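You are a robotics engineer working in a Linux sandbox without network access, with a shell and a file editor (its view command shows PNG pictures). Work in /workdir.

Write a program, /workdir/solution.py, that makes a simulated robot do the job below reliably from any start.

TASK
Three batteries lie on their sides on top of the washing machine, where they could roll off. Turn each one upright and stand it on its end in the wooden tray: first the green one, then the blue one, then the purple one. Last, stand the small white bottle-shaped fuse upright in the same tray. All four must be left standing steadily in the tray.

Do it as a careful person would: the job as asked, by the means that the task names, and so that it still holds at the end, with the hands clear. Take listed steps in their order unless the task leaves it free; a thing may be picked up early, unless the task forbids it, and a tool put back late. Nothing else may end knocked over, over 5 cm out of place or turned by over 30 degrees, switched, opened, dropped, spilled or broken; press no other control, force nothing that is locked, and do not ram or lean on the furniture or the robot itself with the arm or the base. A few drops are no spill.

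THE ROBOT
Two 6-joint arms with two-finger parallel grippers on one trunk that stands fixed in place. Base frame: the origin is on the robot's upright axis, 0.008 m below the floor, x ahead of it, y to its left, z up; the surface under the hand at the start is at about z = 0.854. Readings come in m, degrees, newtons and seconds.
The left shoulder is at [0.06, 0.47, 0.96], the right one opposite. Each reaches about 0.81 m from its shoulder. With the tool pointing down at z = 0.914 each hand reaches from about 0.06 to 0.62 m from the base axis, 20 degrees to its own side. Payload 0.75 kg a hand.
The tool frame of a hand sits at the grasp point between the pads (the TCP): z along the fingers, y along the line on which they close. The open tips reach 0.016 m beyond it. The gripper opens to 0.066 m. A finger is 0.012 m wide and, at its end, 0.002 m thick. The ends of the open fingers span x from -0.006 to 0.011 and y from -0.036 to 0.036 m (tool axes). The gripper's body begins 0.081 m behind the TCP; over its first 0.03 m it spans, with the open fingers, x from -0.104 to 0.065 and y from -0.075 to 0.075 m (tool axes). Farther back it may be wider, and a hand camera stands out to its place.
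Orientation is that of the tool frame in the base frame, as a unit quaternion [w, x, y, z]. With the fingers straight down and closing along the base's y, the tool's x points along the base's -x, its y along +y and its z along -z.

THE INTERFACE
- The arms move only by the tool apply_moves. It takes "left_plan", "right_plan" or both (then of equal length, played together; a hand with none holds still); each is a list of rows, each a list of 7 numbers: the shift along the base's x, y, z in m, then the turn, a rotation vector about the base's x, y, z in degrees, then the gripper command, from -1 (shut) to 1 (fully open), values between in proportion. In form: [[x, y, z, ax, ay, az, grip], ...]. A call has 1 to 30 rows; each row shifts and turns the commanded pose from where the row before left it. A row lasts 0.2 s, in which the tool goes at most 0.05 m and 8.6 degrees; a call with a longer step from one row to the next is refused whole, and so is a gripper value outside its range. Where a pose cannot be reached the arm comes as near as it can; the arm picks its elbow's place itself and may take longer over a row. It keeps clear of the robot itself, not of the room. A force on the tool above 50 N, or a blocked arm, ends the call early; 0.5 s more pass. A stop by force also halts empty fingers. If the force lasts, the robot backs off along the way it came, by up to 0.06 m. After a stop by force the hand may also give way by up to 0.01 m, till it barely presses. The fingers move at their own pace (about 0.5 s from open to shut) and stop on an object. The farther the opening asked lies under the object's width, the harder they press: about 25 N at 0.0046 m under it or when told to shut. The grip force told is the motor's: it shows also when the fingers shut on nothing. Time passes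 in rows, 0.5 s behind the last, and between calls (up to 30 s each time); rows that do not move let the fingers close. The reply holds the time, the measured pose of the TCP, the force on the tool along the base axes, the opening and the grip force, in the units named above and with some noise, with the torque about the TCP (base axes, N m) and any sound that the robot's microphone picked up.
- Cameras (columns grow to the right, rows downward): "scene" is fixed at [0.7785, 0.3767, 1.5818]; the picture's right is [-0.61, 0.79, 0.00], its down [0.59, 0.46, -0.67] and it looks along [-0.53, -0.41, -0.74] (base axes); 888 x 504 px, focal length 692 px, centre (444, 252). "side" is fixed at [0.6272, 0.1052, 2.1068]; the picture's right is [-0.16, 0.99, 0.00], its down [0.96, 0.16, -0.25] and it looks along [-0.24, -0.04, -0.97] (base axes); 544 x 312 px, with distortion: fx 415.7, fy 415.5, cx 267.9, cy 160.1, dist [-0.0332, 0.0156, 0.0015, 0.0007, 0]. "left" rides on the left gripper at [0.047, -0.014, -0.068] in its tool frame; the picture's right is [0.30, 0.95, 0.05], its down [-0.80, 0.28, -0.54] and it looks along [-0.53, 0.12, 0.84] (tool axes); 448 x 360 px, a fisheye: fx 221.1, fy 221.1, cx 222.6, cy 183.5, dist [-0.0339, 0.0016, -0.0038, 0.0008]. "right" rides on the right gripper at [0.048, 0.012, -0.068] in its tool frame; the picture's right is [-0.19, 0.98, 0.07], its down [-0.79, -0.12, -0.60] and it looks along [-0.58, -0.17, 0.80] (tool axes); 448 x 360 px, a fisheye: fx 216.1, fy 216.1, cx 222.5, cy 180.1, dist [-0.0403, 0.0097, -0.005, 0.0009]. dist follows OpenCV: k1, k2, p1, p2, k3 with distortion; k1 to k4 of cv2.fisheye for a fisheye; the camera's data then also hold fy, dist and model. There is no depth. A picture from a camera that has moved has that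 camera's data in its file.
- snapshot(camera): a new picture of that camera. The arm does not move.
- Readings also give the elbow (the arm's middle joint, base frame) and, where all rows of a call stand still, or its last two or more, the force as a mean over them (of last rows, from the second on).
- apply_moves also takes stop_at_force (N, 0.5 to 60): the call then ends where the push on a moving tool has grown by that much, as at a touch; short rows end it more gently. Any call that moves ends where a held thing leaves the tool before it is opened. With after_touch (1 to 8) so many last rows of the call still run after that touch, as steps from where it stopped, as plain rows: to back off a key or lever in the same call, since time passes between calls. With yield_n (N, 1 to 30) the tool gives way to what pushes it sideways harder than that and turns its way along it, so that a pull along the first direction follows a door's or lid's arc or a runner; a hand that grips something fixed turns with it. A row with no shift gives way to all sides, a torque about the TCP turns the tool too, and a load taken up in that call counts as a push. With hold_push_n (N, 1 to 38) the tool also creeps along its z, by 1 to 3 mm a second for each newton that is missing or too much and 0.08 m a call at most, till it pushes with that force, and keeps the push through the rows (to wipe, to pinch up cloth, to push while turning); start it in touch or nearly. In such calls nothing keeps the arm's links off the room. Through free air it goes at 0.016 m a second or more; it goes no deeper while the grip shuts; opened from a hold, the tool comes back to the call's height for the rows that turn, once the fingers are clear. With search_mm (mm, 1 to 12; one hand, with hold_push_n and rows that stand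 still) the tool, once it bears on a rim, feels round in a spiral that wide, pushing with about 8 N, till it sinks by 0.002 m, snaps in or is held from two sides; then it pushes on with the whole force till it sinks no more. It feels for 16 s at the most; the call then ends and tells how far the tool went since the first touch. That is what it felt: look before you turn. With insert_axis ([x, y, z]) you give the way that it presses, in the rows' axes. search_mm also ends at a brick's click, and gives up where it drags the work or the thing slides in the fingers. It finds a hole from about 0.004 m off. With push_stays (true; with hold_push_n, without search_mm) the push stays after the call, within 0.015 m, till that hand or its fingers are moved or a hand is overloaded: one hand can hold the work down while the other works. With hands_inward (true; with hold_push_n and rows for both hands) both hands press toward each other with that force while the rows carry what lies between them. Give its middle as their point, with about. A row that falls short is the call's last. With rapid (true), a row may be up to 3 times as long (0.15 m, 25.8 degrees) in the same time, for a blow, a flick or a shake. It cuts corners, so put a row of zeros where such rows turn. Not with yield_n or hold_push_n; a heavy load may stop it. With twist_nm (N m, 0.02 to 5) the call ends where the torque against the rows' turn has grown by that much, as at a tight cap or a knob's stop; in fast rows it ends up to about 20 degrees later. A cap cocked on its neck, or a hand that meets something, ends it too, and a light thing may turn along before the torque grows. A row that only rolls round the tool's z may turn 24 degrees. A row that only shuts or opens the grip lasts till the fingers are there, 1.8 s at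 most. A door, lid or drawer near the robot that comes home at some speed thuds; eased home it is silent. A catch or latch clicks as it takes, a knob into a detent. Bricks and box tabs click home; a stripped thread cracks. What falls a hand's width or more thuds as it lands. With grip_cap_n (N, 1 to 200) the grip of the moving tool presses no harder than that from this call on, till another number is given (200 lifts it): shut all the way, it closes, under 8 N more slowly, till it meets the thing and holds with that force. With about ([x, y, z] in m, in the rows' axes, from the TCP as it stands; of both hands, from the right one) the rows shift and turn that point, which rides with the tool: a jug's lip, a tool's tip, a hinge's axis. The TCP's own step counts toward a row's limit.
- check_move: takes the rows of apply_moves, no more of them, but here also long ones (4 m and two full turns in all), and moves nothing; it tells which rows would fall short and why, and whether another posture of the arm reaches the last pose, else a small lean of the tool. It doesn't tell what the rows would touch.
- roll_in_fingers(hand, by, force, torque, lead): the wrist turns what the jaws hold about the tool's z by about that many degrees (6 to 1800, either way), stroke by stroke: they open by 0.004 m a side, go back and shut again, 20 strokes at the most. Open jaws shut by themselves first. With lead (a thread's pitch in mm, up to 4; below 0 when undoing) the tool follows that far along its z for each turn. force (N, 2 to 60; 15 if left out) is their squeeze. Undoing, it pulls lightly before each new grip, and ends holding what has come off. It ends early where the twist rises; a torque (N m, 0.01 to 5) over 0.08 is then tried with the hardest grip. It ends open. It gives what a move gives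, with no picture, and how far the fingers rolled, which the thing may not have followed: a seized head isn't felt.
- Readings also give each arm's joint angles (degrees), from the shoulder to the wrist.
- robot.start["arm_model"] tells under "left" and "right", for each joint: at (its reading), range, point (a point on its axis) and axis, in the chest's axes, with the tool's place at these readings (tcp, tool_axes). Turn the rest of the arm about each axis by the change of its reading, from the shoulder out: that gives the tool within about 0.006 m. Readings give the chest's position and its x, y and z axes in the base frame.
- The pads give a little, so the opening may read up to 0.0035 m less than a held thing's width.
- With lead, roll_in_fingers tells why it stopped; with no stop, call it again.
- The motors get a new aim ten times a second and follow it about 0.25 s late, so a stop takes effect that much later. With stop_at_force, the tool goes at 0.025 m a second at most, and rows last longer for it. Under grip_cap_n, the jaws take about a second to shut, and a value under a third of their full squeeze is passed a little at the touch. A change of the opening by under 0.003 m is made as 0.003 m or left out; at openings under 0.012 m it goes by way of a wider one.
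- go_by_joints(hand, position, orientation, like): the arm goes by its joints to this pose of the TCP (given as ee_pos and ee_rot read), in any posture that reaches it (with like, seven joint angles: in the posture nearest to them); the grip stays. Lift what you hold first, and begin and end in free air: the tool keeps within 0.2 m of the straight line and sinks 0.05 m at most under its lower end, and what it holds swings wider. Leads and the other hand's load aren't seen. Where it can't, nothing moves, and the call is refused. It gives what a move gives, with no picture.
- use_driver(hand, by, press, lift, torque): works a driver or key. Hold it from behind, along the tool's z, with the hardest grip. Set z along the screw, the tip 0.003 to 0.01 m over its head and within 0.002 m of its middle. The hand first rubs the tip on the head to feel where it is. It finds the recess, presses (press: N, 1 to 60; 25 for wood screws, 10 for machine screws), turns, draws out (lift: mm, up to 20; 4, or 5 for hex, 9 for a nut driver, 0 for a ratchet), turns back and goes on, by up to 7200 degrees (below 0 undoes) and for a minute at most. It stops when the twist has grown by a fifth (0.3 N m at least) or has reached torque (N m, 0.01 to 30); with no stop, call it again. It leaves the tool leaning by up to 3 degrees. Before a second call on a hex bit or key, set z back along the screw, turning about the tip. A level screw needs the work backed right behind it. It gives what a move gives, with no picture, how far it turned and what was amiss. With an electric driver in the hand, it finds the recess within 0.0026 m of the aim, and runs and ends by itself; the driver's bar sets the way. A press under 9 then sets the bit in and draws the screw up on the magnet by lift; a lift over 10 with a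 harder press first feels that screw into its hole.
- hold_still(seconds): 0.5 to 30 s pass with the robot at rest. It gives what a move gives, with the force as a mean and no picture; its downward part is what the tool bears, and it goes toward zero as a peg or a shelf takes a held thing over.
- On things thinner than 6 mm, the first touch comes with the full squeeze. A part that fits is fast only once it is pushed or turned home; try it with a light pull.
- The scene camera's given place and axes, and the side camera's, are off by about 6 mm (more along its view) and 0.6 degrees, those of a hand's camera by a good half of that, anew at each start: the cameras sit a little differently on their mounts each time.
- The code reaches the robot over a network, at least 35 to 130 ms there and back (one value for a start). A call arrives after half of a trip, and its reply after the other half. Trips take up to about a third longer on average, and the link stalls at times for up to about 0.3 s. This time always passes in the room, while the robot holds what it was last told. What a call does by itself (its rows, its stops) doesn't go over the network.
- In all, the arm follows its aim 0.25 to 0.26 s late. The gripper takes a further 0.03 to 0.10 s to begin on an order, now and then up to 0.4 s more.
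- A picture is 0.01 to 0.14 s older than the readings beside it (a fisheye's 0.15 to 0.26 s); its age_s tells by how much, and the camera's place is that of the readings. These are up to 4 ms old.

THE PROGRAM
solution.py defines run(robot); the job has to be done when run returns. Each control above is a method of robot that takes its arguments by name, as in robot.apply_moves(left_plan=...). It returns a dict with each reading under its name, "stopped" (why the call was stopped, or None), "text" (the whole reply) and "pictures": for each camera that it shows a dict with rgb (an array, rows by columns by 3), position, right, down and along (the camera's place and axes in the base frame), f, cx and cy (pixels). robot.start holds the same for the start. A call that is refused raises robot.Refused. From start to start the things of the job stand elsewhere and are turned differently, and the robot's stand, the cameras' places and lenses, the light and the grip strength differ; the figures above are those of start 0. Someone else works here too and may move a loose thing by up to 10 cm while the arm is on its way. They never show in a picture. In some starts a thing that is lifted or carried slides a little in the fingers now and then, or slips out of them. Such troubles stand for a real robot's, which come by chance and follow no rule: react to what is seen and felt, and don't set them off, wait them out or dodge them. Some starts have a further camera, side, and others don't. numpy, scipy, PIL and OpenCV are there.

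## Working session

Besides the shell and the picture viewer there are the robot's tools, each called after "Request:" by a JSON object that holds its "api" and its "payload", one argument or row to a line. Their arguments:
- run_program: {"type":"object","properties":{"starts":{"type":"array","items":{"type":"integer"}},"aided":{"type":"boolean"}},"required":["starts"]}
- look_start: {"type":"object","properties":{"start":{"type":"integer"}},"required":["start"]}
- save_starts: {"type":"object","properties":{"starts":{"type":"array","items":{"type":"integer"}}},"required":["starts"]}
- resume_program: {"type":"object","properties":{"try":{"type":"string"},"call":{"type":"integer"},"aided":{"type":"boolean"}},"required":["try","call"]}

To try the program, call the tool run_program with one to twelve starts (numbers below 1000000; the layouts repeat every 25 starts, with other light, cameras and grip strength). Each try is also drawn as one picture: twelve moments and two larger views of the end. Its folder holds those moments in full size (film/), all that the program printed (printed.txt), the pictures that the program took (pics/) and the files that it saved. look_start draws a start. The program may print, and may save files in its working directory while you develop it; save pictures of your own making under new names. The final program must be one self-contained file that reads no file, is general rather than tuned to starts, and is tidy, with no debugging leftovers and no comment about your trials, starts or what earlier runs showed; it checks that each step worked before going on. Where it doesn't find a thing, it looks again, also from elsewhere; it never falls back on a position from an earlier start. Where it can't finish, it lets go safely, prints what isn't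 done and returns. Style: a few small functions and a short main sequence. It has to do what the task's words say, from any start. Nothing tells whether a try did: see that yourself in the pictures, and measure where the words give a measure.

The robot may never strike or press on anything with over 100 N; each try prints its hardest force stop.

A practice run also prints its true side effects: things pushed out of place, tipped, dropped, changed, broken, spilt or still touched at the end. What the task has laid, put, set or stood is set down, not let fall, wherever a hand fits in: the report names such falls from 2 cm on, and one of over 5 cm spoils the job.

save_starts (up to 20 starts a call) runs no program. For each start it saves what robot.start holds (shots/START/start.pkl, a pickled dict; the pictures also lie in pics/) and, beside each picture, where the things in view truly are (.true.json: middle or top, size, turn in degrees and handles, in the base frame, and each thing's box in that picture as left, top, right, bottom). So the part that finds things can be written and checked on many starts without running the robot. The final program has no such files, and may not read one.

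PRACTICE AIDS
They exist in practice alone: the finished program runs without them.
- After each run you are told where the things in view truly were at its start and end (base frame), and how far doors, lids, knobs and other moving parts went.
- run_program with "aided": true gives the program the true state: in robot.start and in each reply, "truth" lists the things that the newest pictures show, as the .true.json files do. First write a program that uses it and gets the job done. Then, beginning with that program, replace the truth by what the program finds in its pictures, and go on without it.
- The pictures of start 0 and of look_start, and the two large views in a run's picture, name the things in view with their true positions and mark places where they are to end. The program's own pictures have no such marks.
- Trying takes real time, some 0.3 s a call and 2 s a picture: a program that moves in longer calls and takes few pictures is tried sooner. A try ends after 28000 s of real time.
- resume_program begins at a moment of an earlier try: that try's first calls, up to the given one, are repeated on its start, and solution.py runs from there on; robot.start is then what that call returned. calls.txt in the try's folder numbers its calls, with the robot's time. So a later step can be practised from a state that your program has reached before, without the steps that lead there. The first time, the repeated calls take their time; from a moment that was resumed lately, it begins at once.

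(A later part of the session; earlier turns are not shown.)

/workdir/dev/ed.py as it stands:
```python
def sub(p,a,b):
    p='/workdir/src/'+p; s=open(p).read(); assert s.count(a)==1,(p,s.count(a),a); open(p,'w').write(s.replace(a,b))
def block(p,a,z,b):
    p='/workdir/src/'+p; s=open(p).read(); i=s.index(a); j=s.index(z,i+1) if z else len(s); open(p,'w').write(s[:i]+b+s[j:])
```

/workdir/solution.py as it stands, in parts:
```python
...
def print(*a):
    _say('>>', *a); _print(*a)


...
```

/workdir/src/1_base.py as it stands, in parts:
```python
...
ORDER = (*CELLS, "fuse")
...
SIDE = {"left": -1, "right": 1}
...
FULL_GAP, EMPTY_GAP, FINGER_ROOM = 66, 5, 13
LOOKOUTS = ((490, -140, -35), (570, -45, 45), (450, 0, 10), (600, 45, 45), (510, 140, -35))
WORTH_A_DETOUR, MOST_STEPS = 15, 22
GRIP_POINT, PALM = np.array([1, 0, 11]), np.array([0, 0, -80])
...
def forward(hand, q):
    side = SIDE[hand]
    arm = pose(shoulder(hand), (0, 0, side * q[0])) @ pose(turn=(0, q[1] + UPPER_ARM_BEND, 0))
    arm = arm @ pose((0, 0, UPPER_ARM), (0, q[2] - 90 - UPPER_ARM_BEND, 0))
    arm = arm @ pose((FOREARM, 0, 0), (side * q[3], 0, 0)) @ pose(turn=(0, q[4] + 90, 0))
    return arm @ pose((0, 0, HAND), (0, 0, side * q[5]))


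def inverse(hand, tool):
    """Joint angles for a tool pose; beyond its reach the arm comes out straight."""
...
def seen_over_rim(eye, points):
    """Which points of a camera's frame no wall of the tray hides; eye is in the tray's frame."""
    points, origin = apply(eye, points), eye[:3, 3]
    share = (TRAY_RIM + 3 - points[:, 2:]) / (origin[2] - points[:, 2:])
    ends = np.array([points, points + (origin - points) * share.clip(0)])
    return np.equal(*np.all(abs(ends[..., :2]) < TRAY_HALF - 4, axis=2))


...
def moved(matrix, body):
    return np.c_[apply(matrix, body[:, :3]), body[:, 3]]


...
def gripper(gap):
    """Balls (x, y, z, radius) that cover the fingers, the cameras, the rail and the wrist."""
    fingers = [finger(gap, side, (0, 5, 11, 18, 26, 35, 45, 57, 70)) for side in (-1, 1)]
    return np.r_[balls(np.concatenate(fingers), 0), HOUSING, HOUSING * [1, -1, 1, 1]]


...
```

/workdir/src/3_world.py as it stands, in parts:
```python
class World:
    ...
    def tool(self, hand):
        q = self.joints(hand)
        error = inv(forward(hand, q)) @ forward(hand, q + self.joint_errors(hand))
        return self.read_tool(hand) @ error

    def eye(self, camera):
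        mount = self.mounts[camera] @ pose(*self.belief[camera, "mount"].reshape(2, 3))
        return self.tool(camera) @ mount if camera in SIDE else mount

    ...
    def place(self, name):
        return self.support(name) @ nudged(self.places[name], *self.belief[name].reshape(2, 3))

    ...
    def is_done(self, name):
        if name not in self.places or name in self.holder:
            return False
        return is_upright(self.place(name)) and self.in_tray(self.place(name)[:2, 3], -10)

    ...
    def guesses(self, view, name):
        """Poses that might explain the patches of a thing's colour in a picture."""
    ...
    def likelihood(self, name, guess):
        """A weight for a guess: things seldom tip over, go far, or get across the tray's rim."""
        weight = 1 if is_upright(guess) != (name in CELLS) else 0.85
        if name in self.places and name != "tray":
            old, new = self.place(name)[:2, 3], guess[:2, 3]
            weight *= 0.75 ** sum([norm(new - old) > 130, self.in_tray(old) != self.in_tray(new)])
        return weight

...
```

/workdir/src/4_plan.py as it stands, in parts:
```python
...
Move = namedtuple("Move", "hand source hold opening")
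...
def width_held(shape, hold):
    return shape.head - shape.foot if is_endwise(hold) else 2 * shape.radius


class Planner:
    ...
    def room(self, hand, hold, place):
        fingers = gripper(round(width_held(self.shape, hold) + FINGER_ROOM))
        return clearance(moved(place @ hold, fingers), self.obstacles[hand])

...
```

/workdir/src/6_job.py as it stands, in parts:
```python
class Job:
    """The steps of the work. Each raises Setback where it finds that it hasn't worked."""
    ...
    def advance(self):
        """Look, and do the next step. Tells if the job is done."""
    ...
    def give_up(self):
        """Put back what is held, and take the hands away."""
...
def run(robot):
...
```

```bash
cd /workdir; cat src/3_world.py src/4_plan.py
```

```text
class World:
    """Where the hands, the cameras and the things are believed to be."""

    def __init__(self, start):
        self.belief, self.reading = Belief(), start
        self.mounts, self.places, self.holder, self.head_signs = {}, {}, {}, {}
        self.clutter, self.bare_spots, self.snags = np.zeros((0, 4)), [], []
        self.belief.fade("top", [10])
        for name in SHAPES:
            self.belief.fade((name, "size"), [1])
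        for hand in SIDE:
            self.belief.fade((hand, "offset"), JOINT_ERROR)
            self.belief.fade((hand, "play"), JOINT_PLAY)
        for camera, picture in start["pictures"].items():
            axes = Rotation.from_matrix(np.c_[picture["right"], picture["down"], picture["along"]])
            mount = pose(1000 * np.array(picture["position"]), axes.as_rotvec(degrees=True))
            self.mounts[camera] = inv(self.read_tool(camera)) @ mount if camera in SIDE else mount
            self.belief.fade((camera, "mount"), MOUNT_ERROR * (0.55 if camera in SIDE else 1))
            self.belief.fade((camera, "bloom"), [0.25])

    @property
    def top(self):
        return NOMINAL_TOP + self.belief["top"][0]

    def gap(self, hand):
        return 1000 * self.reading[f"{hand}_finger_gap"]

    def joints(self, hand):
        return np.delete(self.reading[f"{hand}_joint angles"], 2)

    def joint_errors(self, hand):
        return self.belief[hand, "offset"] + self.belief[hand, "play"]

    def read_tool(self, hand):
        turn = Rotation.from_quat(np.roll(self.reading[f"{hand}_ee_rot"], -1))
        return pose(1000 * np.array(self.reading[f"{hand}_ee_pos"]), turn.as_rotvec(degrees=True))

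    def tool(self, hand):
        q = self.joints(hand)
        error = inv(forward(hand, q)) @ forward(hand, q + self.joint_errors(hand))
        return self.read_tool(hand) @ error

    def eye(self, camera):
        mount = self.mounts[camera] @ pose(*self.belief[camera, "mount"].reshape(2, 3))
        return self.tool(camera) @ mount if camera in SIDE else mount

    def support(self, name):
        return self.tool(self.holder[name]) if name in self.holder else pose((0, 0, self.top))

    def place(self, name):
        return self.support(name) @ nudged(self.places[name], *self.belief[name].reshape(2, 3))

    def shape(self, name):
        scale = 1 + self.belief[name, "size"][0] / 100
        return Shape(*(np.multiply(part, scale) for part in SHAPES[name]))

    def load(self, hand):
        return next((name for name, holder in self.holder.items() if holder == hand), None)

    def in_tray(self, xy, margin=0):
        local = apply(inv(self.place("tray")), np.array([*xy, self.top]))
        return bool(np.all(abs(local[:2]) < TRAY_HALF + margin))

    def is_done(self, name):
        if name not in self.places or name in self.holder:
            return False
        return is_upright(self.place(name)) and self.in_tray(self.place(name)[:2, 3], -10)

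    def resting(self, name, xy, heading, upright):
        """The pose of a thing that stands or lies at xy."""
        shape = self.shape(name)
        ground = self.top + TRAY_FLOOR * (name != "tray" and self.in_tray(xy))
        height = -shape.foot if upright else shape.radius
        return pose((*xy, ground + height), (0, 0, heading)) @ pose(turn=(0, 0 if upright else 90, 0))

    def body(self, name):
        """Balls that cover a thing, or the tray's rim, in its own frame."""
        shape = self.shape(name)
        if name == "tray":
            corners = (TRAY_HALF - 4) * [[1, 1], [1, -1], [-1, -1], [-1, 1]]
            rim = np.linspace(corners, np.roll(corners, 1, axis=0), 24).reshape(-1, 2)
            return balls(np.insert(rim, 2, TRAY_RIM - 3, axis=1), 4)
        heights = np.linspace(shape.foot + shape.radius, shape.head - shape.radius, 5)
        return balls(np.outer(heights, [0, 0, 1]), shape.radius)

    def obstacles(self, hand, name):
        """Balls over all that a hand must keep off while it handles the named thing."""
        bodies = [moved(self.tool(other), gripper(FULL_GAP)) for other in SIDE if hand and other != hand]
        for other in self.places.keys() - {name}:
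            may_topple = other != "tray" and is_upright(self.place(other))
            bodies.append(moved(self.place(other), self.body(other)) + [0, 0, 0, 5 * may_topple])
        return np.concatenate([self.clutter, *bodies])

    def take_reading(self, hand, reading):
        before, self.reading = self.joints(hand), reading
        keep = np.exp(-norm(self.joints(hand) - before) / 60)
        self.belief.fade((hand, "play"), JOINT_PLAY, keep)

    def put(self, name, place, hand=None):
        """Start over with a rough pose for a thing, at rest or in a hand."""
        self.holder.pop(name, None)
        if hand:
            self.holder[name] = hand
        self.places[name] = inv(self.support(name)) @ place
        self.belief.fade(name, FREE_IN_HAND if hand else FREE_ON_TOP)

    def view(self, camera, picture):
        """Take in a picture. The fingers in it tell how a hand's camera sits on its bracket."""
        view = View(camera, picture)
        self.belief.fade((camera, "bloom"), [0.25], keep=0.7)
        if camera in SIDE:
            def hull(side, length):
                corners = finger(self.gap(camera), side, (0, length))
                return apply(inv(self.eye(camera)) @ self.tool(camera), corners)

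            for side in (-1, 1) if self.gap(camera) > FULL_GAP - 1 else ():
                self.belief.fit(view, "finger", lambda: hull(side, 37), [(camera, "mount")])
            for side in (-1, 1):
                view.paint(view.hidden, hull(side, 70), 1, 3)
        return view

    def track(self, view, name):
        """Refine a thing's pose, and with it the camera's and the arm's, by its outline."""
        def hull():
            return apply(inv(self.eye(view.camera)) @ self.place(name), self.shape(name).hull)

        def exposed(points):
            return name == "tray" or seen_over_rim(inv(self.place("tray")) @ self.eye(view.camera), points)

        hands = [hand for hand in SIDE if hand in (view.camera, self.holder.get(name))]
        keys = ["top", name, (name, "size"), (view.camera, "mount"), *product(hands, ("offset", "play"))]
        fits = self.belief.fit(view, name, hull, keys, exposed)
        if fits and name in CELLS and name not in self.holder and not is_upright(self.place(name)):
            self.weigh_ends(view, name)
        return fits

    def confirm(self, view, name):
        """Track a thing in a hand's view; failing that, grant the arm more play and try again."""
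        fits = self.track(view, name)
        if fits is False:
            self.belief.fade((view.camera, "play"), 4 * JOINT_PLAY)
            return self.track(view, name)
        return fits

    def weigh_ends(self, view, name):
        """Collect signs of which end a lying battery's cap is on."""
        axis, centre = (inv(self.eye(view.camera)) @ self.place(name))[:3, 2:].T
        ridge, edges = view.cap_sign(centre, axis) - view.cap_sign(centre, -axis)
        weight = min(view.focal / norm(centre), 1) * (1 - (axis @ unit(centre)) ** 2)
        self.head_signs[name] += weight * (0.4 * ridge + 0.5 * np.tanh(2 * edges))
        DEBUG('ends', locals())
        if self.head_signs[name] < 0:
            self.swap_ends(name)

    def swap_ends(self, name):
        self.head_signs[name] = abs(self.head_signs[name])
        self.places[name] = self.places[name] @ pose(turn=(180, 0, 0))

    def guesses(self, view, name):
        """Poses that might explain the patches of a thing's colour in a picture."""
        shape, eye = SHAPES[name], self.eye(view.camera)
        area = np.prod(np.sort(np.ptp(shape.hull, axis=0))[1:])
        patches = np.uint8(view.like[name] > 0.5)
        for contour in cv2.findContours(patches, cv2.RETR_LIST, cv2.CHAIN_APPROX_NONE)[0]:
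            rays = view.rays(contour[:, 0]) @ eye[:3, :3].T
            if len(rays) < 8 or rays[:, 2].max() > -0.05:
                continue
            for upright in (True,) if name == "tray" else (True, False):
                height = np.ptp(shape.hull[:, 2]) / 2 if upright else shape.radius
                distances = (self.top + height - eye[2, 3]) / rays[:, 2:]
                xy, sides, heading = cv2.minAreaRect(np.float32(eye[:2, 3] + distances * rays[:, :2]))
                seen = (cv2.contourArea(contour) + len(rays) / 2) * (distances.mean() / view.focal) ** 2
                if 0.2 < seen / area < 2.5 and np.all((WORK_AREA[0] < xy) & (xy < WORK_AREA[1])):
                    heading += 90 * (sides[1] > sides[0])
                    for flip in (0, 180) if name == "fuse" and not upright else (0,):
                        yield self.resting(name, xy, heading + flip, upright)

    def likelihood(self, name, guess):
        """A weight for a guess: things seldom tip over, go far, or get across the tray's rim."""
        weight = 1 if is_upright(guess) != (name in CELLS) else 0.85
        if name in self.places and name != "tray":
            old, new = self.place(name)[:2, 3], guess[:2, 3]
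            weight *= 0.75 ** sum([norm(new - old) > 130, self.in_tray(old) != self.in_tray(new)])
        return weight

    def search(self, views, name):
        """The pose of a thing that the pictures agree on best, or None. Its last pose wins a near tie."""
        steps = np.arange(-12, 13, 2)
        shifts = grid(steps, steps, [0]).reshape(-1, 3)
        eyes = [inv(self.eye(view.camera)) for view in views]
        for cell in self.places.keys() & CELLS if name == "fuse" else ():
            for view, eye in zip(views, eyes):
                view.paint(view.like["fuse"], apply(eye @ self.place(cell), CAP), 0, 2)
        guesses = [(guess, self.likelihood(name, guess)) for view in views for guess in self.guesses(view, name)]
        if name in self.places:
            guesses.append((self.place(name), 1.6 if name in CELLS and self.is_done(name) else 1.1))
        best, best_score = None, 0.4 + 0.1 * len(views)
        for guess, weight in guesses:
            scores = weight * sum(
                view.match(name, apply(eye @ guess, SHAPES[name].hull), shifts @ eye[:3, :3].T)
                for view, eye in zip(views, eyes))
            DEBUG('guess', locals())
            if scores.max() > best_score:
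                best, best_score = nudged(guess, shifts[scores.argmax()]), scores.max()
        return best

    def find(self, views, name):
        """Search for a thing anywhere in the pictures and refine its pose. Tells if it was found."""
        found = self.search(views, name)
        if found is None:
            return False
        last = self.place(name) if name in self.places else found
        contents = [other for other in ORDER if name == "tray" and self.is_done(other)]
        if name not in self.places or norm(difference(last, found)) > 12:
            self.head_signs[name] = 0
        self.put(name, found)
        if not any([self.track(view, name) for view in views]):
            self.put(name, last)
            return False
        for other in contents:
            self.put(other, self.place(name) @ inv(last) @ self.place(other))
        return True

    def find_all(self, views, names):
        """Find these things, the tray first. Return those that are still missing."""
        if "tray" in names and not self.find(views, "tray"):
            return names
        return [name for name in names if name != "tray" and not self.find(views, name)]

    def seems_moved(self, views, name):
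        found = self.search(views, name)
        return found is not None and 20 < norm(found[:2, 3] - self.place(name)[:2, 3]) < 130

    def map_surroundings(self, views):
        """Find the space that other things on the top take up, and bare spots round the tray."""
        space = grid(*(np.arange(*ends, 12) for ends in WORK_AREA.T), self.top + np.arange(0, 280, 25))
        busy = calm = 0
        for view in views:
            to_camera, foreign = inv(self.eye(view.camera)), view.busyness()
            for name in self.places:
                view.paint(foreign, apply(to_camera @ self.place(name), self.shape(name).hull), 0, 11)
            pixels = view.pixels(apply(to_camera, space))
            busy += view.shows(pixels) & (sample(foreign, pixels) > 0.5)
            calm += view.shows(pixels) & (sample(foreign, pixels) < 0.5)
        bare = morph((calm[..., 0] > 1) & (busy[..., 0] == 0), cv2.MORPH_CLOSE, 5)
        behind_bare_top = cv2.blur(np.float32(calm > busy)[..., 0], (5, 1)).cumsum(axis=0) > 15
        filled = (busy > 1) & (calm == 0) & behind_bare_top[..., None]
        filled &= np.cumsum(filled - 0.5, axis=2) >= 0
        summits = filled[..., 1:] & (np.cumsum(filled[..., :0:-1], axis=2)[..., ::-1] == 1)
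        self.clutter = balls(space[:, :, 1:][summits], 25)
        spots = space[::3, ::3, 0, :2][morph(bare, cv2.MORPH_ERODE, 7)[::3, ::3] > 0]
        self.bare_spots = [xy for xy in spots if self.in_tray(xy, 115) and not self.in_tray(xy, 35)]
        DEBUG('map', locals())


# Planning. A hold is the pose of the tool in the frame of the thing.

Move = namedtuple("Move", "hand source hold opening")


def is_endwise(hold):
    return abs(hold[2, 1]) > 0.7


def width_held(shape, hold):
    return shape.head - shape.foot if is_endwise(hold) else 2 * shape.radius


class Planner:
    """Finds the safest way to bring one thing into the tray, if need be by way of bare spots."""

    def __init__(self, world, name):
        self.world, self.name, self.shape = world, name, world.shape(name)
        self.obstacles = {hand: world.obstacles(hand, name) for hand in SIDE}

    def room(self, hand, hold, place):
        fingers = gripper(round(width_held(self.shape, hold) + FINGER_ROOM))
        return clearance(moved(place @ hold, fingers), self.obstacles[hand])

    def cost(self, hand, hold, place):
        """The cost of holding the thing like that at this pose; infinite where it can't be done."""
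        tool = place @ hold
        q = inverse(hand, tool) - self.world.joint_errors(hand)
        slack = np.minimum(q - JOINT_RANGE[0], JOINT_RANGE[1] - q)
        if slack.min() < 0 or lowest(moved(tool, HOUSING)) < self.world.top + 8:
            return np.inf
        room = self.room(hand, hold, place)
        tightness = 60 / (room + 3) if room > 0 else 20 - 20 * room if room > -7 else np.inf
        snags = sum(norm(apply(tool, PALM) - snag) < 50 for snag in self.world.snags)
        return np.sum(10 / (slack + 2)) + tightness + 4 * is_endwise(hold) + 12 * snags

    def table(self, options, places):
        return np.array([[self.cost(*option, place) for place in places] for option in options])

    def holds(self, upright):
        if upright:
            return [hand_pose((0, 0, self.shape.grip), 0, tilt) for tilt in (0, 15, 30, 38, 45)]
        options = [*product([self.shape.grip], [0], (-36, -39, -42)),
                   *product((-7, 5, self.shape.grip + 1), (0, 180), (-30, -15, 0, 15, 33)),
                   *product([5.7], (90, 270), (-30, -15, 0, 15, 33))]
        return [pose(turn=(0, -90, 0)) @ hand_pose((grip, 0, 0), heading, tilt)
                for grip, heading, tilt in options]

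    def targets(self, spots, upright, step):
        """Resting poses at these spots, and the cost of leaving the thing at each."""
        places = [self.world.resting(self.name, xy, heading, upright)
                  for xy in spots for heading in range(0, 360, step)]
        body, others = self.world.body(self.name), self.world.obstacles(None, self.name)
        rooms = [clearance(moved(place, body), others) for place in places]
        return places, np.array([40 / room if room > 12 else np.inf for room in rooms])

    def slots(self):
        """Standing poses in the tray. The far ones come first, to leave the way to the others open."""
        tray = self.world.place("tray")
        places, costs = self.targets(apply(tray, SLOTS)[:, :2], True, 10)
        waiting = sum(not self.world.is_done(name) for name in ORDER) - 1
        return places, costs + [waiting * (tray[0, 3] - place[0, 3]) / 100 for place in places]

    def best_move(self, options, first, upright):
        """The index of the best (hand, hold), given the cost of taking each, and where to go with it."""
        places, rest = self.slots()
        onward = direct = self.table(options, places) + rest
        if np.min(first + direct.min(axis=1)) > WORTH_A_DETOUR:
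            spots, rest = self.targets(self.world.bare_spots, upright, 30)
            places, via = places + spots, self.table(options, spots)
            for _ in range(2):
                later = np.min(via + onward.min(axis=1, keepdims=True), axis=0)
                onward = np.c_[direct, via + rest + later]
        total = first + onward.min(axis=1)
        DEBUG('plan', locals())
        if np.isinf(total.min()):
            raise Setback(f"{self.name}: no hand can bring it to the tray")
        return total.argmin(), places[onward[total.argmin()].argmin()]

    def plan(self):
        """How to pick the thing up. In a tight place the fingers open less, or come in aslant."""
        place = self.world.place(self.name)
        upright = is_upright(place)
        turns, risks = (range(0, 360, 10), 0) if upright else ((0, -15, 15), (0, 30, 30))
        sources = [place @ pose(turn=(0, 0, turn)) for turn in turns]
        options = list(product(SIDE, self.holds(upright)))
        first = self.table(options, sources) + risks
        best, target = self.best_move(options, first.min(axis=1), upright)
        DEBUG('target', locals())
        (hand, hold), source = options[best], sources[first[best].argmin()]
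        opening = width_held(self.shape, hold) + FINGER_ROOM + np.clip(self.room(hand, hold, source) - 2, -7, 0)
        return Move(hand, source, hold, opening)

    def new_target(self, upright):
        """Where to go with the thing as it now sits in a hand; a bare spot gets it upright or not."""
        hand = self.world.holder[self.name]
        hold = inv(self.world.place(self.name)) @ self.world.tool(hand)
        later = list(product(SIDE, self.holds(upright)))
        return self.best_move([(hand, hold), *later], [0] + [np.inf] * len(later), upright)[1]
```

```bash
cd /workdir; cat src/5_arm.py src/6_job.py; cat dev/build.py dev/ed.py
```

```text
class Arm:
    """Brings one hand to true poses, in spite of its joints' errors and friction."""

    def __init__(self, robot, world, hand):
        self.robot, self.world, self.hand = robot, world, hand
        self.lead, self.shortfall, self.opening = np.zeros(6), np.zeros(6), FULL_GAP

    @property
    def tool(self):
        return self.world.tool(self.hand)

    def body(self, tool):
        """Balls that cover the gripper and its load at this pose."""
        world, load = self.world, self.world.load(self.hand)
        parts = [moved(inv(self.tool) @ world.place(load), world.body(load))] if load else []
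        return moved(tool, np.concatenate([gripper(round(world.gap(self.hand))), *parts]))

    def play(self, steps):
        """Take these steps and come to rest."""
        steps = np.r_[steps, np.zeros((2, 6))] / [1000, 1000, 1000, 1, 1, 1]
        rows = np.insert(steps, 6, 2 * self.opening / FULL_GAP - 1, axis=1).tolist()
        for first in range(0, len(rows), 30):
            try:
                reply = self.robot.apply_moves(**{f"{self.hand}_plan": rows[first:first + 30]})
            except self.robot.Refused as refusal:
                raise Setback(f"a move was refused: {refusal}") from refusal
            self.world.take_reading(self.hand, reply)
            if reply["stopped"]:
                self.shortfall *= 0
                raise Setback(f"the {self.hand} arm was stopped: {reply['stopped']}")

    def open_to(self, gap):
        self.opening = min(gap, FULL_GAP)
        self.play(np.zeros((1, 6)))

    def steps(self, joints):
        """The tool's steps between these joint angles. It is aimed higher the farther it reaches."""
        poses = [forward(self.hand, q) for q in joints]
        poses = [raised(tool, SAG * norm(tool[:2, 3] - shoulder(self.hand)[:2])) for tool in poses]
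        return np.array([np.r_[difference(*pair)] for pair in zip(poses, poses[1:])])

    def follow(self, path, stride):
        """Move through these poses, and return by how much the last one is missed.

        Each joint's command leads by what its friction holds back.
        """
        errors = self.world.joint_errors(self.hand)
        joints = [inverse(self.hand, tool) - errors for tool in (self.tool, *path)]
        commands = [joints[0] + self.lead]
        for before, after in zip(joints, joints[1:]):
            self.lead = np.clip(self.lead + 10 * (after - before), -FRICTION_BAND, FRICTION_BAND)
            commands += [before + self.lead, after + self.lead]
        rows = np.max(norm(self.steps(commands).reshape(-1, 2, 3), axis=2) / [stride, 7], axis=1)
        clock = np.cumsum([0, *(rows + 1e-6)])
        ticks = np.linspace(0, clock[-1], int(clock[-1]) + 2)
        self.play(self.steps(interp1d(clock, commands, axis=0)(ticks)))
        DEBUG('follow', locals())
        miss = np.r_[difference(self.tool, path[-1])]
        self.shortfall += miss
        return norm(miss)

    def ease_off(self):
        """Take back most of what the command has run ahead of a hand that was held up."""
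        shortfall, self.shortfall = self.shortfall, np.zeros(6)
        if norm(shortfall) > 6:
            self.play([-shortfall / 5] * 4)

    def snag(self, doing):
        """Note where the hand has met something unforeseen, so that it is sent another way."""
        self.world.snags.append(apply(self.tool, PALM))
        return Setback(f"the {self.hand} hand was held up while {doing}")

    def settle(self, target, tries=3):
        for _ in range(tries):
            miss = self.follow([target], 8)
            if miss < 1.2:
                break
        if miss > 8:
            raise self.snag("closing in")

    def touch_down(self, target):
        """Lower the load until it bears on something. Return how far above the target that is."""
        lag = 0
        for step in range(5):
            aim = raised(self.tool if step else target, -2.5)
            self.follow([aim], 2.5)
            lag += self.tool[2, 3] - aim[2, 3]
            height = self.tool[2, 3] - target[2, 3]
            if lag > np.clip(2 + 2 * height, 2, 14):
                break
        self.ease_off()
        return height

    def rise_to(self, level):
        self.ease_off()
        for _ in range(2):
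            lift = self.world.top + level - lowest(self.body(self.tool))
            if lift > 8:
                self.follow([raised(self.tool, part) for part in np.linspace(0, lift, 5)[1:]], 10)
                self.shortfall *= 0

    def travel(self, target):
        """Go by the joints, with hand and load just high enough to pass over everything."""
        self.rise_to(25)
        obstacles = self.world.obstacles(self.hand, self.world.load(self.hand))
        ends = (self.tool, target)
        path = [forward(self.hand, q) for q in np.linspace(*(inverse(self.hand, end) for end in ends), 30)]
        bodies = [self.body(tool) for tool in path]
        levels = np.array([lowest(body) for body in bodies])
        ramp = np.linspace(levels[0], levels[-1], len(path)).clip(self.world.top + 25)
        needed = ndimage.maximum_filter1d([safe_level(body, obstacles, 18) for body in bodies], 5)
        DEBUG('travel', locals())
        if self.follow([*map(raised, path, np.maximum(ramp, needed) - levels), target], 25) > 25:
            raise self.snag("on its way")
        self.shortfall *= 0

    def park(self):
        side = SIDE[self.hand]
        target = hand_pose((280, -300 * side, 1020), 50 * side, 36)
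        if norm(difference(self.tool, target)) > 40:
            self.rise_to(70)
            self.travel(target)
        if self.opening < FULL_GAP:
            self.open_to(FULL_GAP)


class Job:
    """The steps of the work. Each raises Setback where it finds that it hasn't worked."""

    def __init__(self, robot):
        self.robot, self.world = robot, World(robot.start)
        self.arms = {hand: Arm(robot, self.world, hand) for hand in SIDE}
        self.fixed_cameras = [camera for camera in robot.start["pictures"] if camera not in SIDE]
        self.calibrated, self.source, self.rechecked = False, None, set()

    def snapshot(self, camera):
        picture = self.robot.snapshot(camera=camera)["pictures"][camera]
        DEBUG('snapshot', locals())
        return self.world.view(camera, picture)

    def look_around(self, hand):
        """Take a hand toward the middle of the top, and yield its views in several postures."""
        world = self.world
        middle = world.place("tray")[:2, 3] if "tray" in world.places else WORK_AREA.mean(axis=0)
        toward = unit(middle - shoulder(hand)[:2])
        for reach, turn, tilt in LOOKOUTS:
            point = (*(shoulder(hand)[:2] + reach * toward), world.top + 95)
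            self.arms[hand].travel(hand_pose(point, angle(*toward) + turn, tilt))
            yield self.snapshot(hand)

    def calibrate(self):
        """Learn each arm's joint errors from how the things look in several postures."""
        for hand, arm in self.arms.items():
            for view in self.look_around(hand):
                for name in ("tray", *CELLS):
                    if name in self.world.places:
                        self.world.track(view, name)
            arm.park()
        self.calibrated = True

    def survey(self):
        """With the empty hands out of the way, find everything; if need be, from closer by.

        Returns what can't be found.
        """
        world, free = self.world, [hand for hand in SIDE if not self.world.load(hand)]
        for hand in free:
            self.arms[hand].park()
        views = [self.snapshot(camera) for camera in (*self.fixed_cameras, *SIDE)]
        missing = world.find_all(views, [name for name in ("tray", *ORDER) if name not in world.holder])
        DEBUG('survey', locals())
        if "tray" not in missing and not world.holder:
            world.map_surroundings(views)
        for hand in SIDE:
            if missing and not world.holder:
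                for view in self.look_around(hand):
                    if not (missing := world.find_all([view], missing)):
                        break
                self.arms[hand].park()
        return missing

    def check_others(self, name, view):
        """Before a hand goes down, see that nothing else has been moved since the last survey."""
        views = [view, *map(self.snapshot, self.fixed_cameras)]
        for other in self.world.places.keys() - self.rechecked - {name}:
            if self.world.seems_moved(views, other):
                self.rechecked.add(other)
                raise Setback(f"{other}: seems to have been moved")

    def aim(self, name, move, view):
        """The tool pose that grips a thing, going by a view from just above it."""
        if not self.world.confirm(view, name):
            raise Setback(f"{name}: isn't where it was seen before")
        shift, turn = difference(move.source, self.world.place(name))
        turn *= [0, 0, not is_upright(move.source)]
        if norm([shift, turn]) > 12:
            raise Setback(f"{name}: doesn't lie as it seemed to")
        return nudged(move.source, shift, turn) @ move.hold

    def pick(self, name, move):
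        world, arm = self.world, self.arms[move.hand]
        width = width_held(world.shape(name), move.hold)
        body = moved(move.source, world.body(name))
        clear = np.max(body[:, 2] + body[:, 3]) + 10 - apply(move.source @ move.hold, GRIP_POINT)[2]
        arm.travel(raised(move.source @ move.hold, clear + 35))
        view = self.snapshot(move.hand)
        self.check_others(name, view)
        grasp = self.aim(name, move, view)
        arm.open_to(move.opening)
        arm.settle(raised(grasp, clear))
        arm.settle(self.aim(name, move, self.snapshot(move.hand)), tries=2)
        arm.open_to(0)
        DEBUG('gripped', locals())
        if not width - 5 < world.gap(move.hand) < width + 2:
            raise Setback(f"{name}: the fingers missed it")
        self.source = world.place(name)
        place = inv(arm.tool) @ self.source
        off_centre = moved(place, world.body(name))[:, 1].mean()
        world.put(name, arm.tool @ nudged(place, (0, -off_centre, 0)), move.hand)

    def check_load(self, hand):
        """Measure how the thing sits in the fingers now. Return the view."""
        world, name, view = self.world, self.world.load(hand), self.snapshot(hand)
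        if world.gap(hand) < EMPTY_GAP:
            raise Setback(f"{name}: has slipped out")
        for _ in range(3):
            before = world.place(name)
            world.put(name, before, hand)
            world.track(view, name)
            if norm(difference(before, world.place(name))) < 3:
                break
        DEBUG('load', locals())
        return view

    def set_down(self, name, target):
        """Take the held thing to a resting pose, in the tray or beside it, and leave it there."""
        world, hand = self.world, self.world.holder[name]
        arm, by_tray = self.arms[hand], inv(world.place("tray")) @ target
        into_tray = world.in_tray(target[:2, 3])

        def over_target(height):
            return raised(world.place("tray") @ by_tray @ inv(world.place(name)) @ arm.tool, height)

        def look():
            view = self.check_load(hand)
            if world.confirm(view, "tray") is False and into_tray:
                raise Setback("tray: isn't where it was seen before")
            return view

        arm.travel(over_target(58 if into_tray else 38))
        self.check_others(name, look())
        arm.settle(over_target(14))
        look()
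        early = arm.touch_down(over_target(0))
        DEBUG('down', locals())
        if early > 9:
            if name in CELLS and is_upright(target):
                world.swap_ends(name)
            raise arm.snag(f"setting down {name}")
        self.release(hand)
        self.rechecked.clear()

    def release(self, hand):
        world, name = self.world, self.world.load(hand)
        if name:
            place = world.place(name)
            world.put(name, world.resting(name, place[:2, 3], angle(*place[:2, 2]), is_upright(place)))
        self.arms[hand].open_to(world.gap(hand) + FINGER_ROOM)

    def recover(self):
        """After a setback, open a hand that has lost or missed its thing, and lift a loaded one."""
        for hand, arm in self.arms.items():
            if self.world.load(hand) and self.world.gap(hand) > EMPTY_GAP:
                arm.rise_to(35)
            elif arm.opening == 0:
                self.release(hand)

    def advance(self):
        """Look, and do the next step. Tells if the job is done."""
        world = self.world
        self.recover()
        missing = self.survey()
        if not self.calibrated and "tray" not in missing:
            self.calibrate()
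            missing = self.survey()
        waiting = [name for name in (*world.holder, *ORDER) if not world.is_done(name)]
        if set(missing) & {"tray", *(waiting[:1] or ORDER)}:
            raise Setback(f"{', '.join(missing)}: not to be seen")
        for name in waiting[:1]:
            if name not in world.holder:
                move = Planner(world, name).plan()
                DEBUG('move', locals())
                self.pick(name, move)
            self.check_load(world.holder[name])
            self.set_down(name, Planner(world, name).new_target(is_upright(self.source)))
        return not waiting

    def give_up(self):
        """Put back what is held, and take the hands away."""
        for hand, arm in self.arms.items():
            with suppress(Setback):
                if self.world.load(hand):
                    self.set_down(self.world.load(hand), self.source)
            with suppress(Setback):
                self.release(hand)
                arm.park()


def run(robot):
    job, setbacks = Job(robot), []
    for _ in range(MOST_STEPS):
        try:
            if job.advance():
                return
        except Setback as setback:
            print("Setback -", setback)
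            setbacks.append(str(setback))
            if setbacks.count(str(setback)) > 3:
                break
    job.give_up()
    print("Not done:", ", ".join(name for name in ORDER if not job.world.is_done(name)) or "the last check")
import sys,glob,re
final=len(sys.argv)>1
s=''.join(open(f).read() for f in sorted(glob.glob('/workdir/src/[0-%d]*.py'%(8 if final else 9))))
if final: s=re.sub(r'\n *DEBUG\(.*','',s)
open(sys.argv[1] if final else '/workdir/solution.py','w').write(s); print(len(s.split('\n')),'lines')
compile(s,'solution','exec')
def sub(p,a,b):
    p='/workdir/src/'+p; s=open(p).read(); assert s.count(a)==1,(p,s.count(a),a); open(p,'w').write(s.replace(a,b))
def block(p,a,z,b):
    p='/workdir/src/'+p; s=open(p).read(); i=s.index(a); j=s.index(z,i+1) if z else len(s); open(p,'w').write(s[:i]+b+s[j:])
```

```bash
cd /workdir/dev; cat > e.py <<'EOF'
from ed import *
sub('1_base.py','WORTH_A_DETOUR, MOST_STEPS = 15, 22','WORTH_A_DETOUR, MOST_STEPS = 15, 30')
block('6_job.py','def run(robot):',None,'''def run(robot):
    job, setbacks = Job(robot), []
    for _ in range(MOST_STEPS):
        try:
            if job.advance():
                return
            setbacks.clear()
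        except Setback as setback:
            print("Setback -", setback)
            setbacks.append(str(setback))
            if setbacks.count(str(setback)) > 3:
                break
    job.give_up()
    left = [name for name in ORDER if not job.world.is_done(name)]
    print("Not done:", ", ".join(left) or "the last check")
''')
sub('3_world.py','''            return name == "tray" or seen_over_rim(inv(self.place("tray")) @ self.eye(view.camera), points)
''','''            eye = inv(self.place("tray")) @ self.eye(view.camera)
            return name == "tray" or seen_over_rim(eye, points)
''')
sub('3_world.py','''        """The pose of a thing that the pictures agree on best, or None. Its last pose wins a near tie."""''','''        """The pose that the pictures agree on best, or None. The thing's last pose wins a near tie."""''')
sub('3_world.py','''        guesses = [(guess, self.likelihood(name, guess)) for view in views for guess in self.guesses(view, name)]
''','''        guesses = [(guess, self.likelihood(name, guess))
                   for view in views for guess in self.guesses(view, name)]
''')
sub('3_world.py','''        bodies = [moved(self.tool(other), gripper(FULL_GAP)) for other in SIDE if hand and other != hand]
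''','''        bodies = [moved(self.tool(other), gripper(FULL_GAP))
                  for other in SIDE if hand and other != hand]
''')
sub('4_plan.py','''        opening = width_held(self.shape, hold) + FINGER_ROOM + np.clip(self.room(hand, hold, source) - 2, -7, 0)
        return Move(hand, source, hold, opening)
''','''        spare = FINGER_ROOM + np.clip(self.room(hand, hold, source) - 2, -7, 0)
        return Move(hand, source, hold, width_held(self.shape, hold) + spare)
''')
sub('5_arm.py','''        ends = (self.tool, target)
        path = [forward(self.hand, q) for q in np.linspace(*(inverse(self.hand, end) for end in ends), 30)]
''','''        joints = np.linspace(inverse(self.hand, self.tool), inverse(self.hand, target), 30)
        path = [forward(self.hand, q) for q in joints]
''')
EOF
python3 e.py; cd ..; python3 dev/build.py /workdir/solution.py; awk 'length>104{print FILENAME":"FNR": "length}' solution.py; python3 -m pyflakes solution.py 2>&1 | head; grep -n "DEBUG\|open(\|pickle" solution.py; cp solution.py keep/v3.py; cp -r src keep/src4
```

```text
1090 lines
solution.py:553: 105
solution.py:740: 105
python3.13: No module named pyflakes
```

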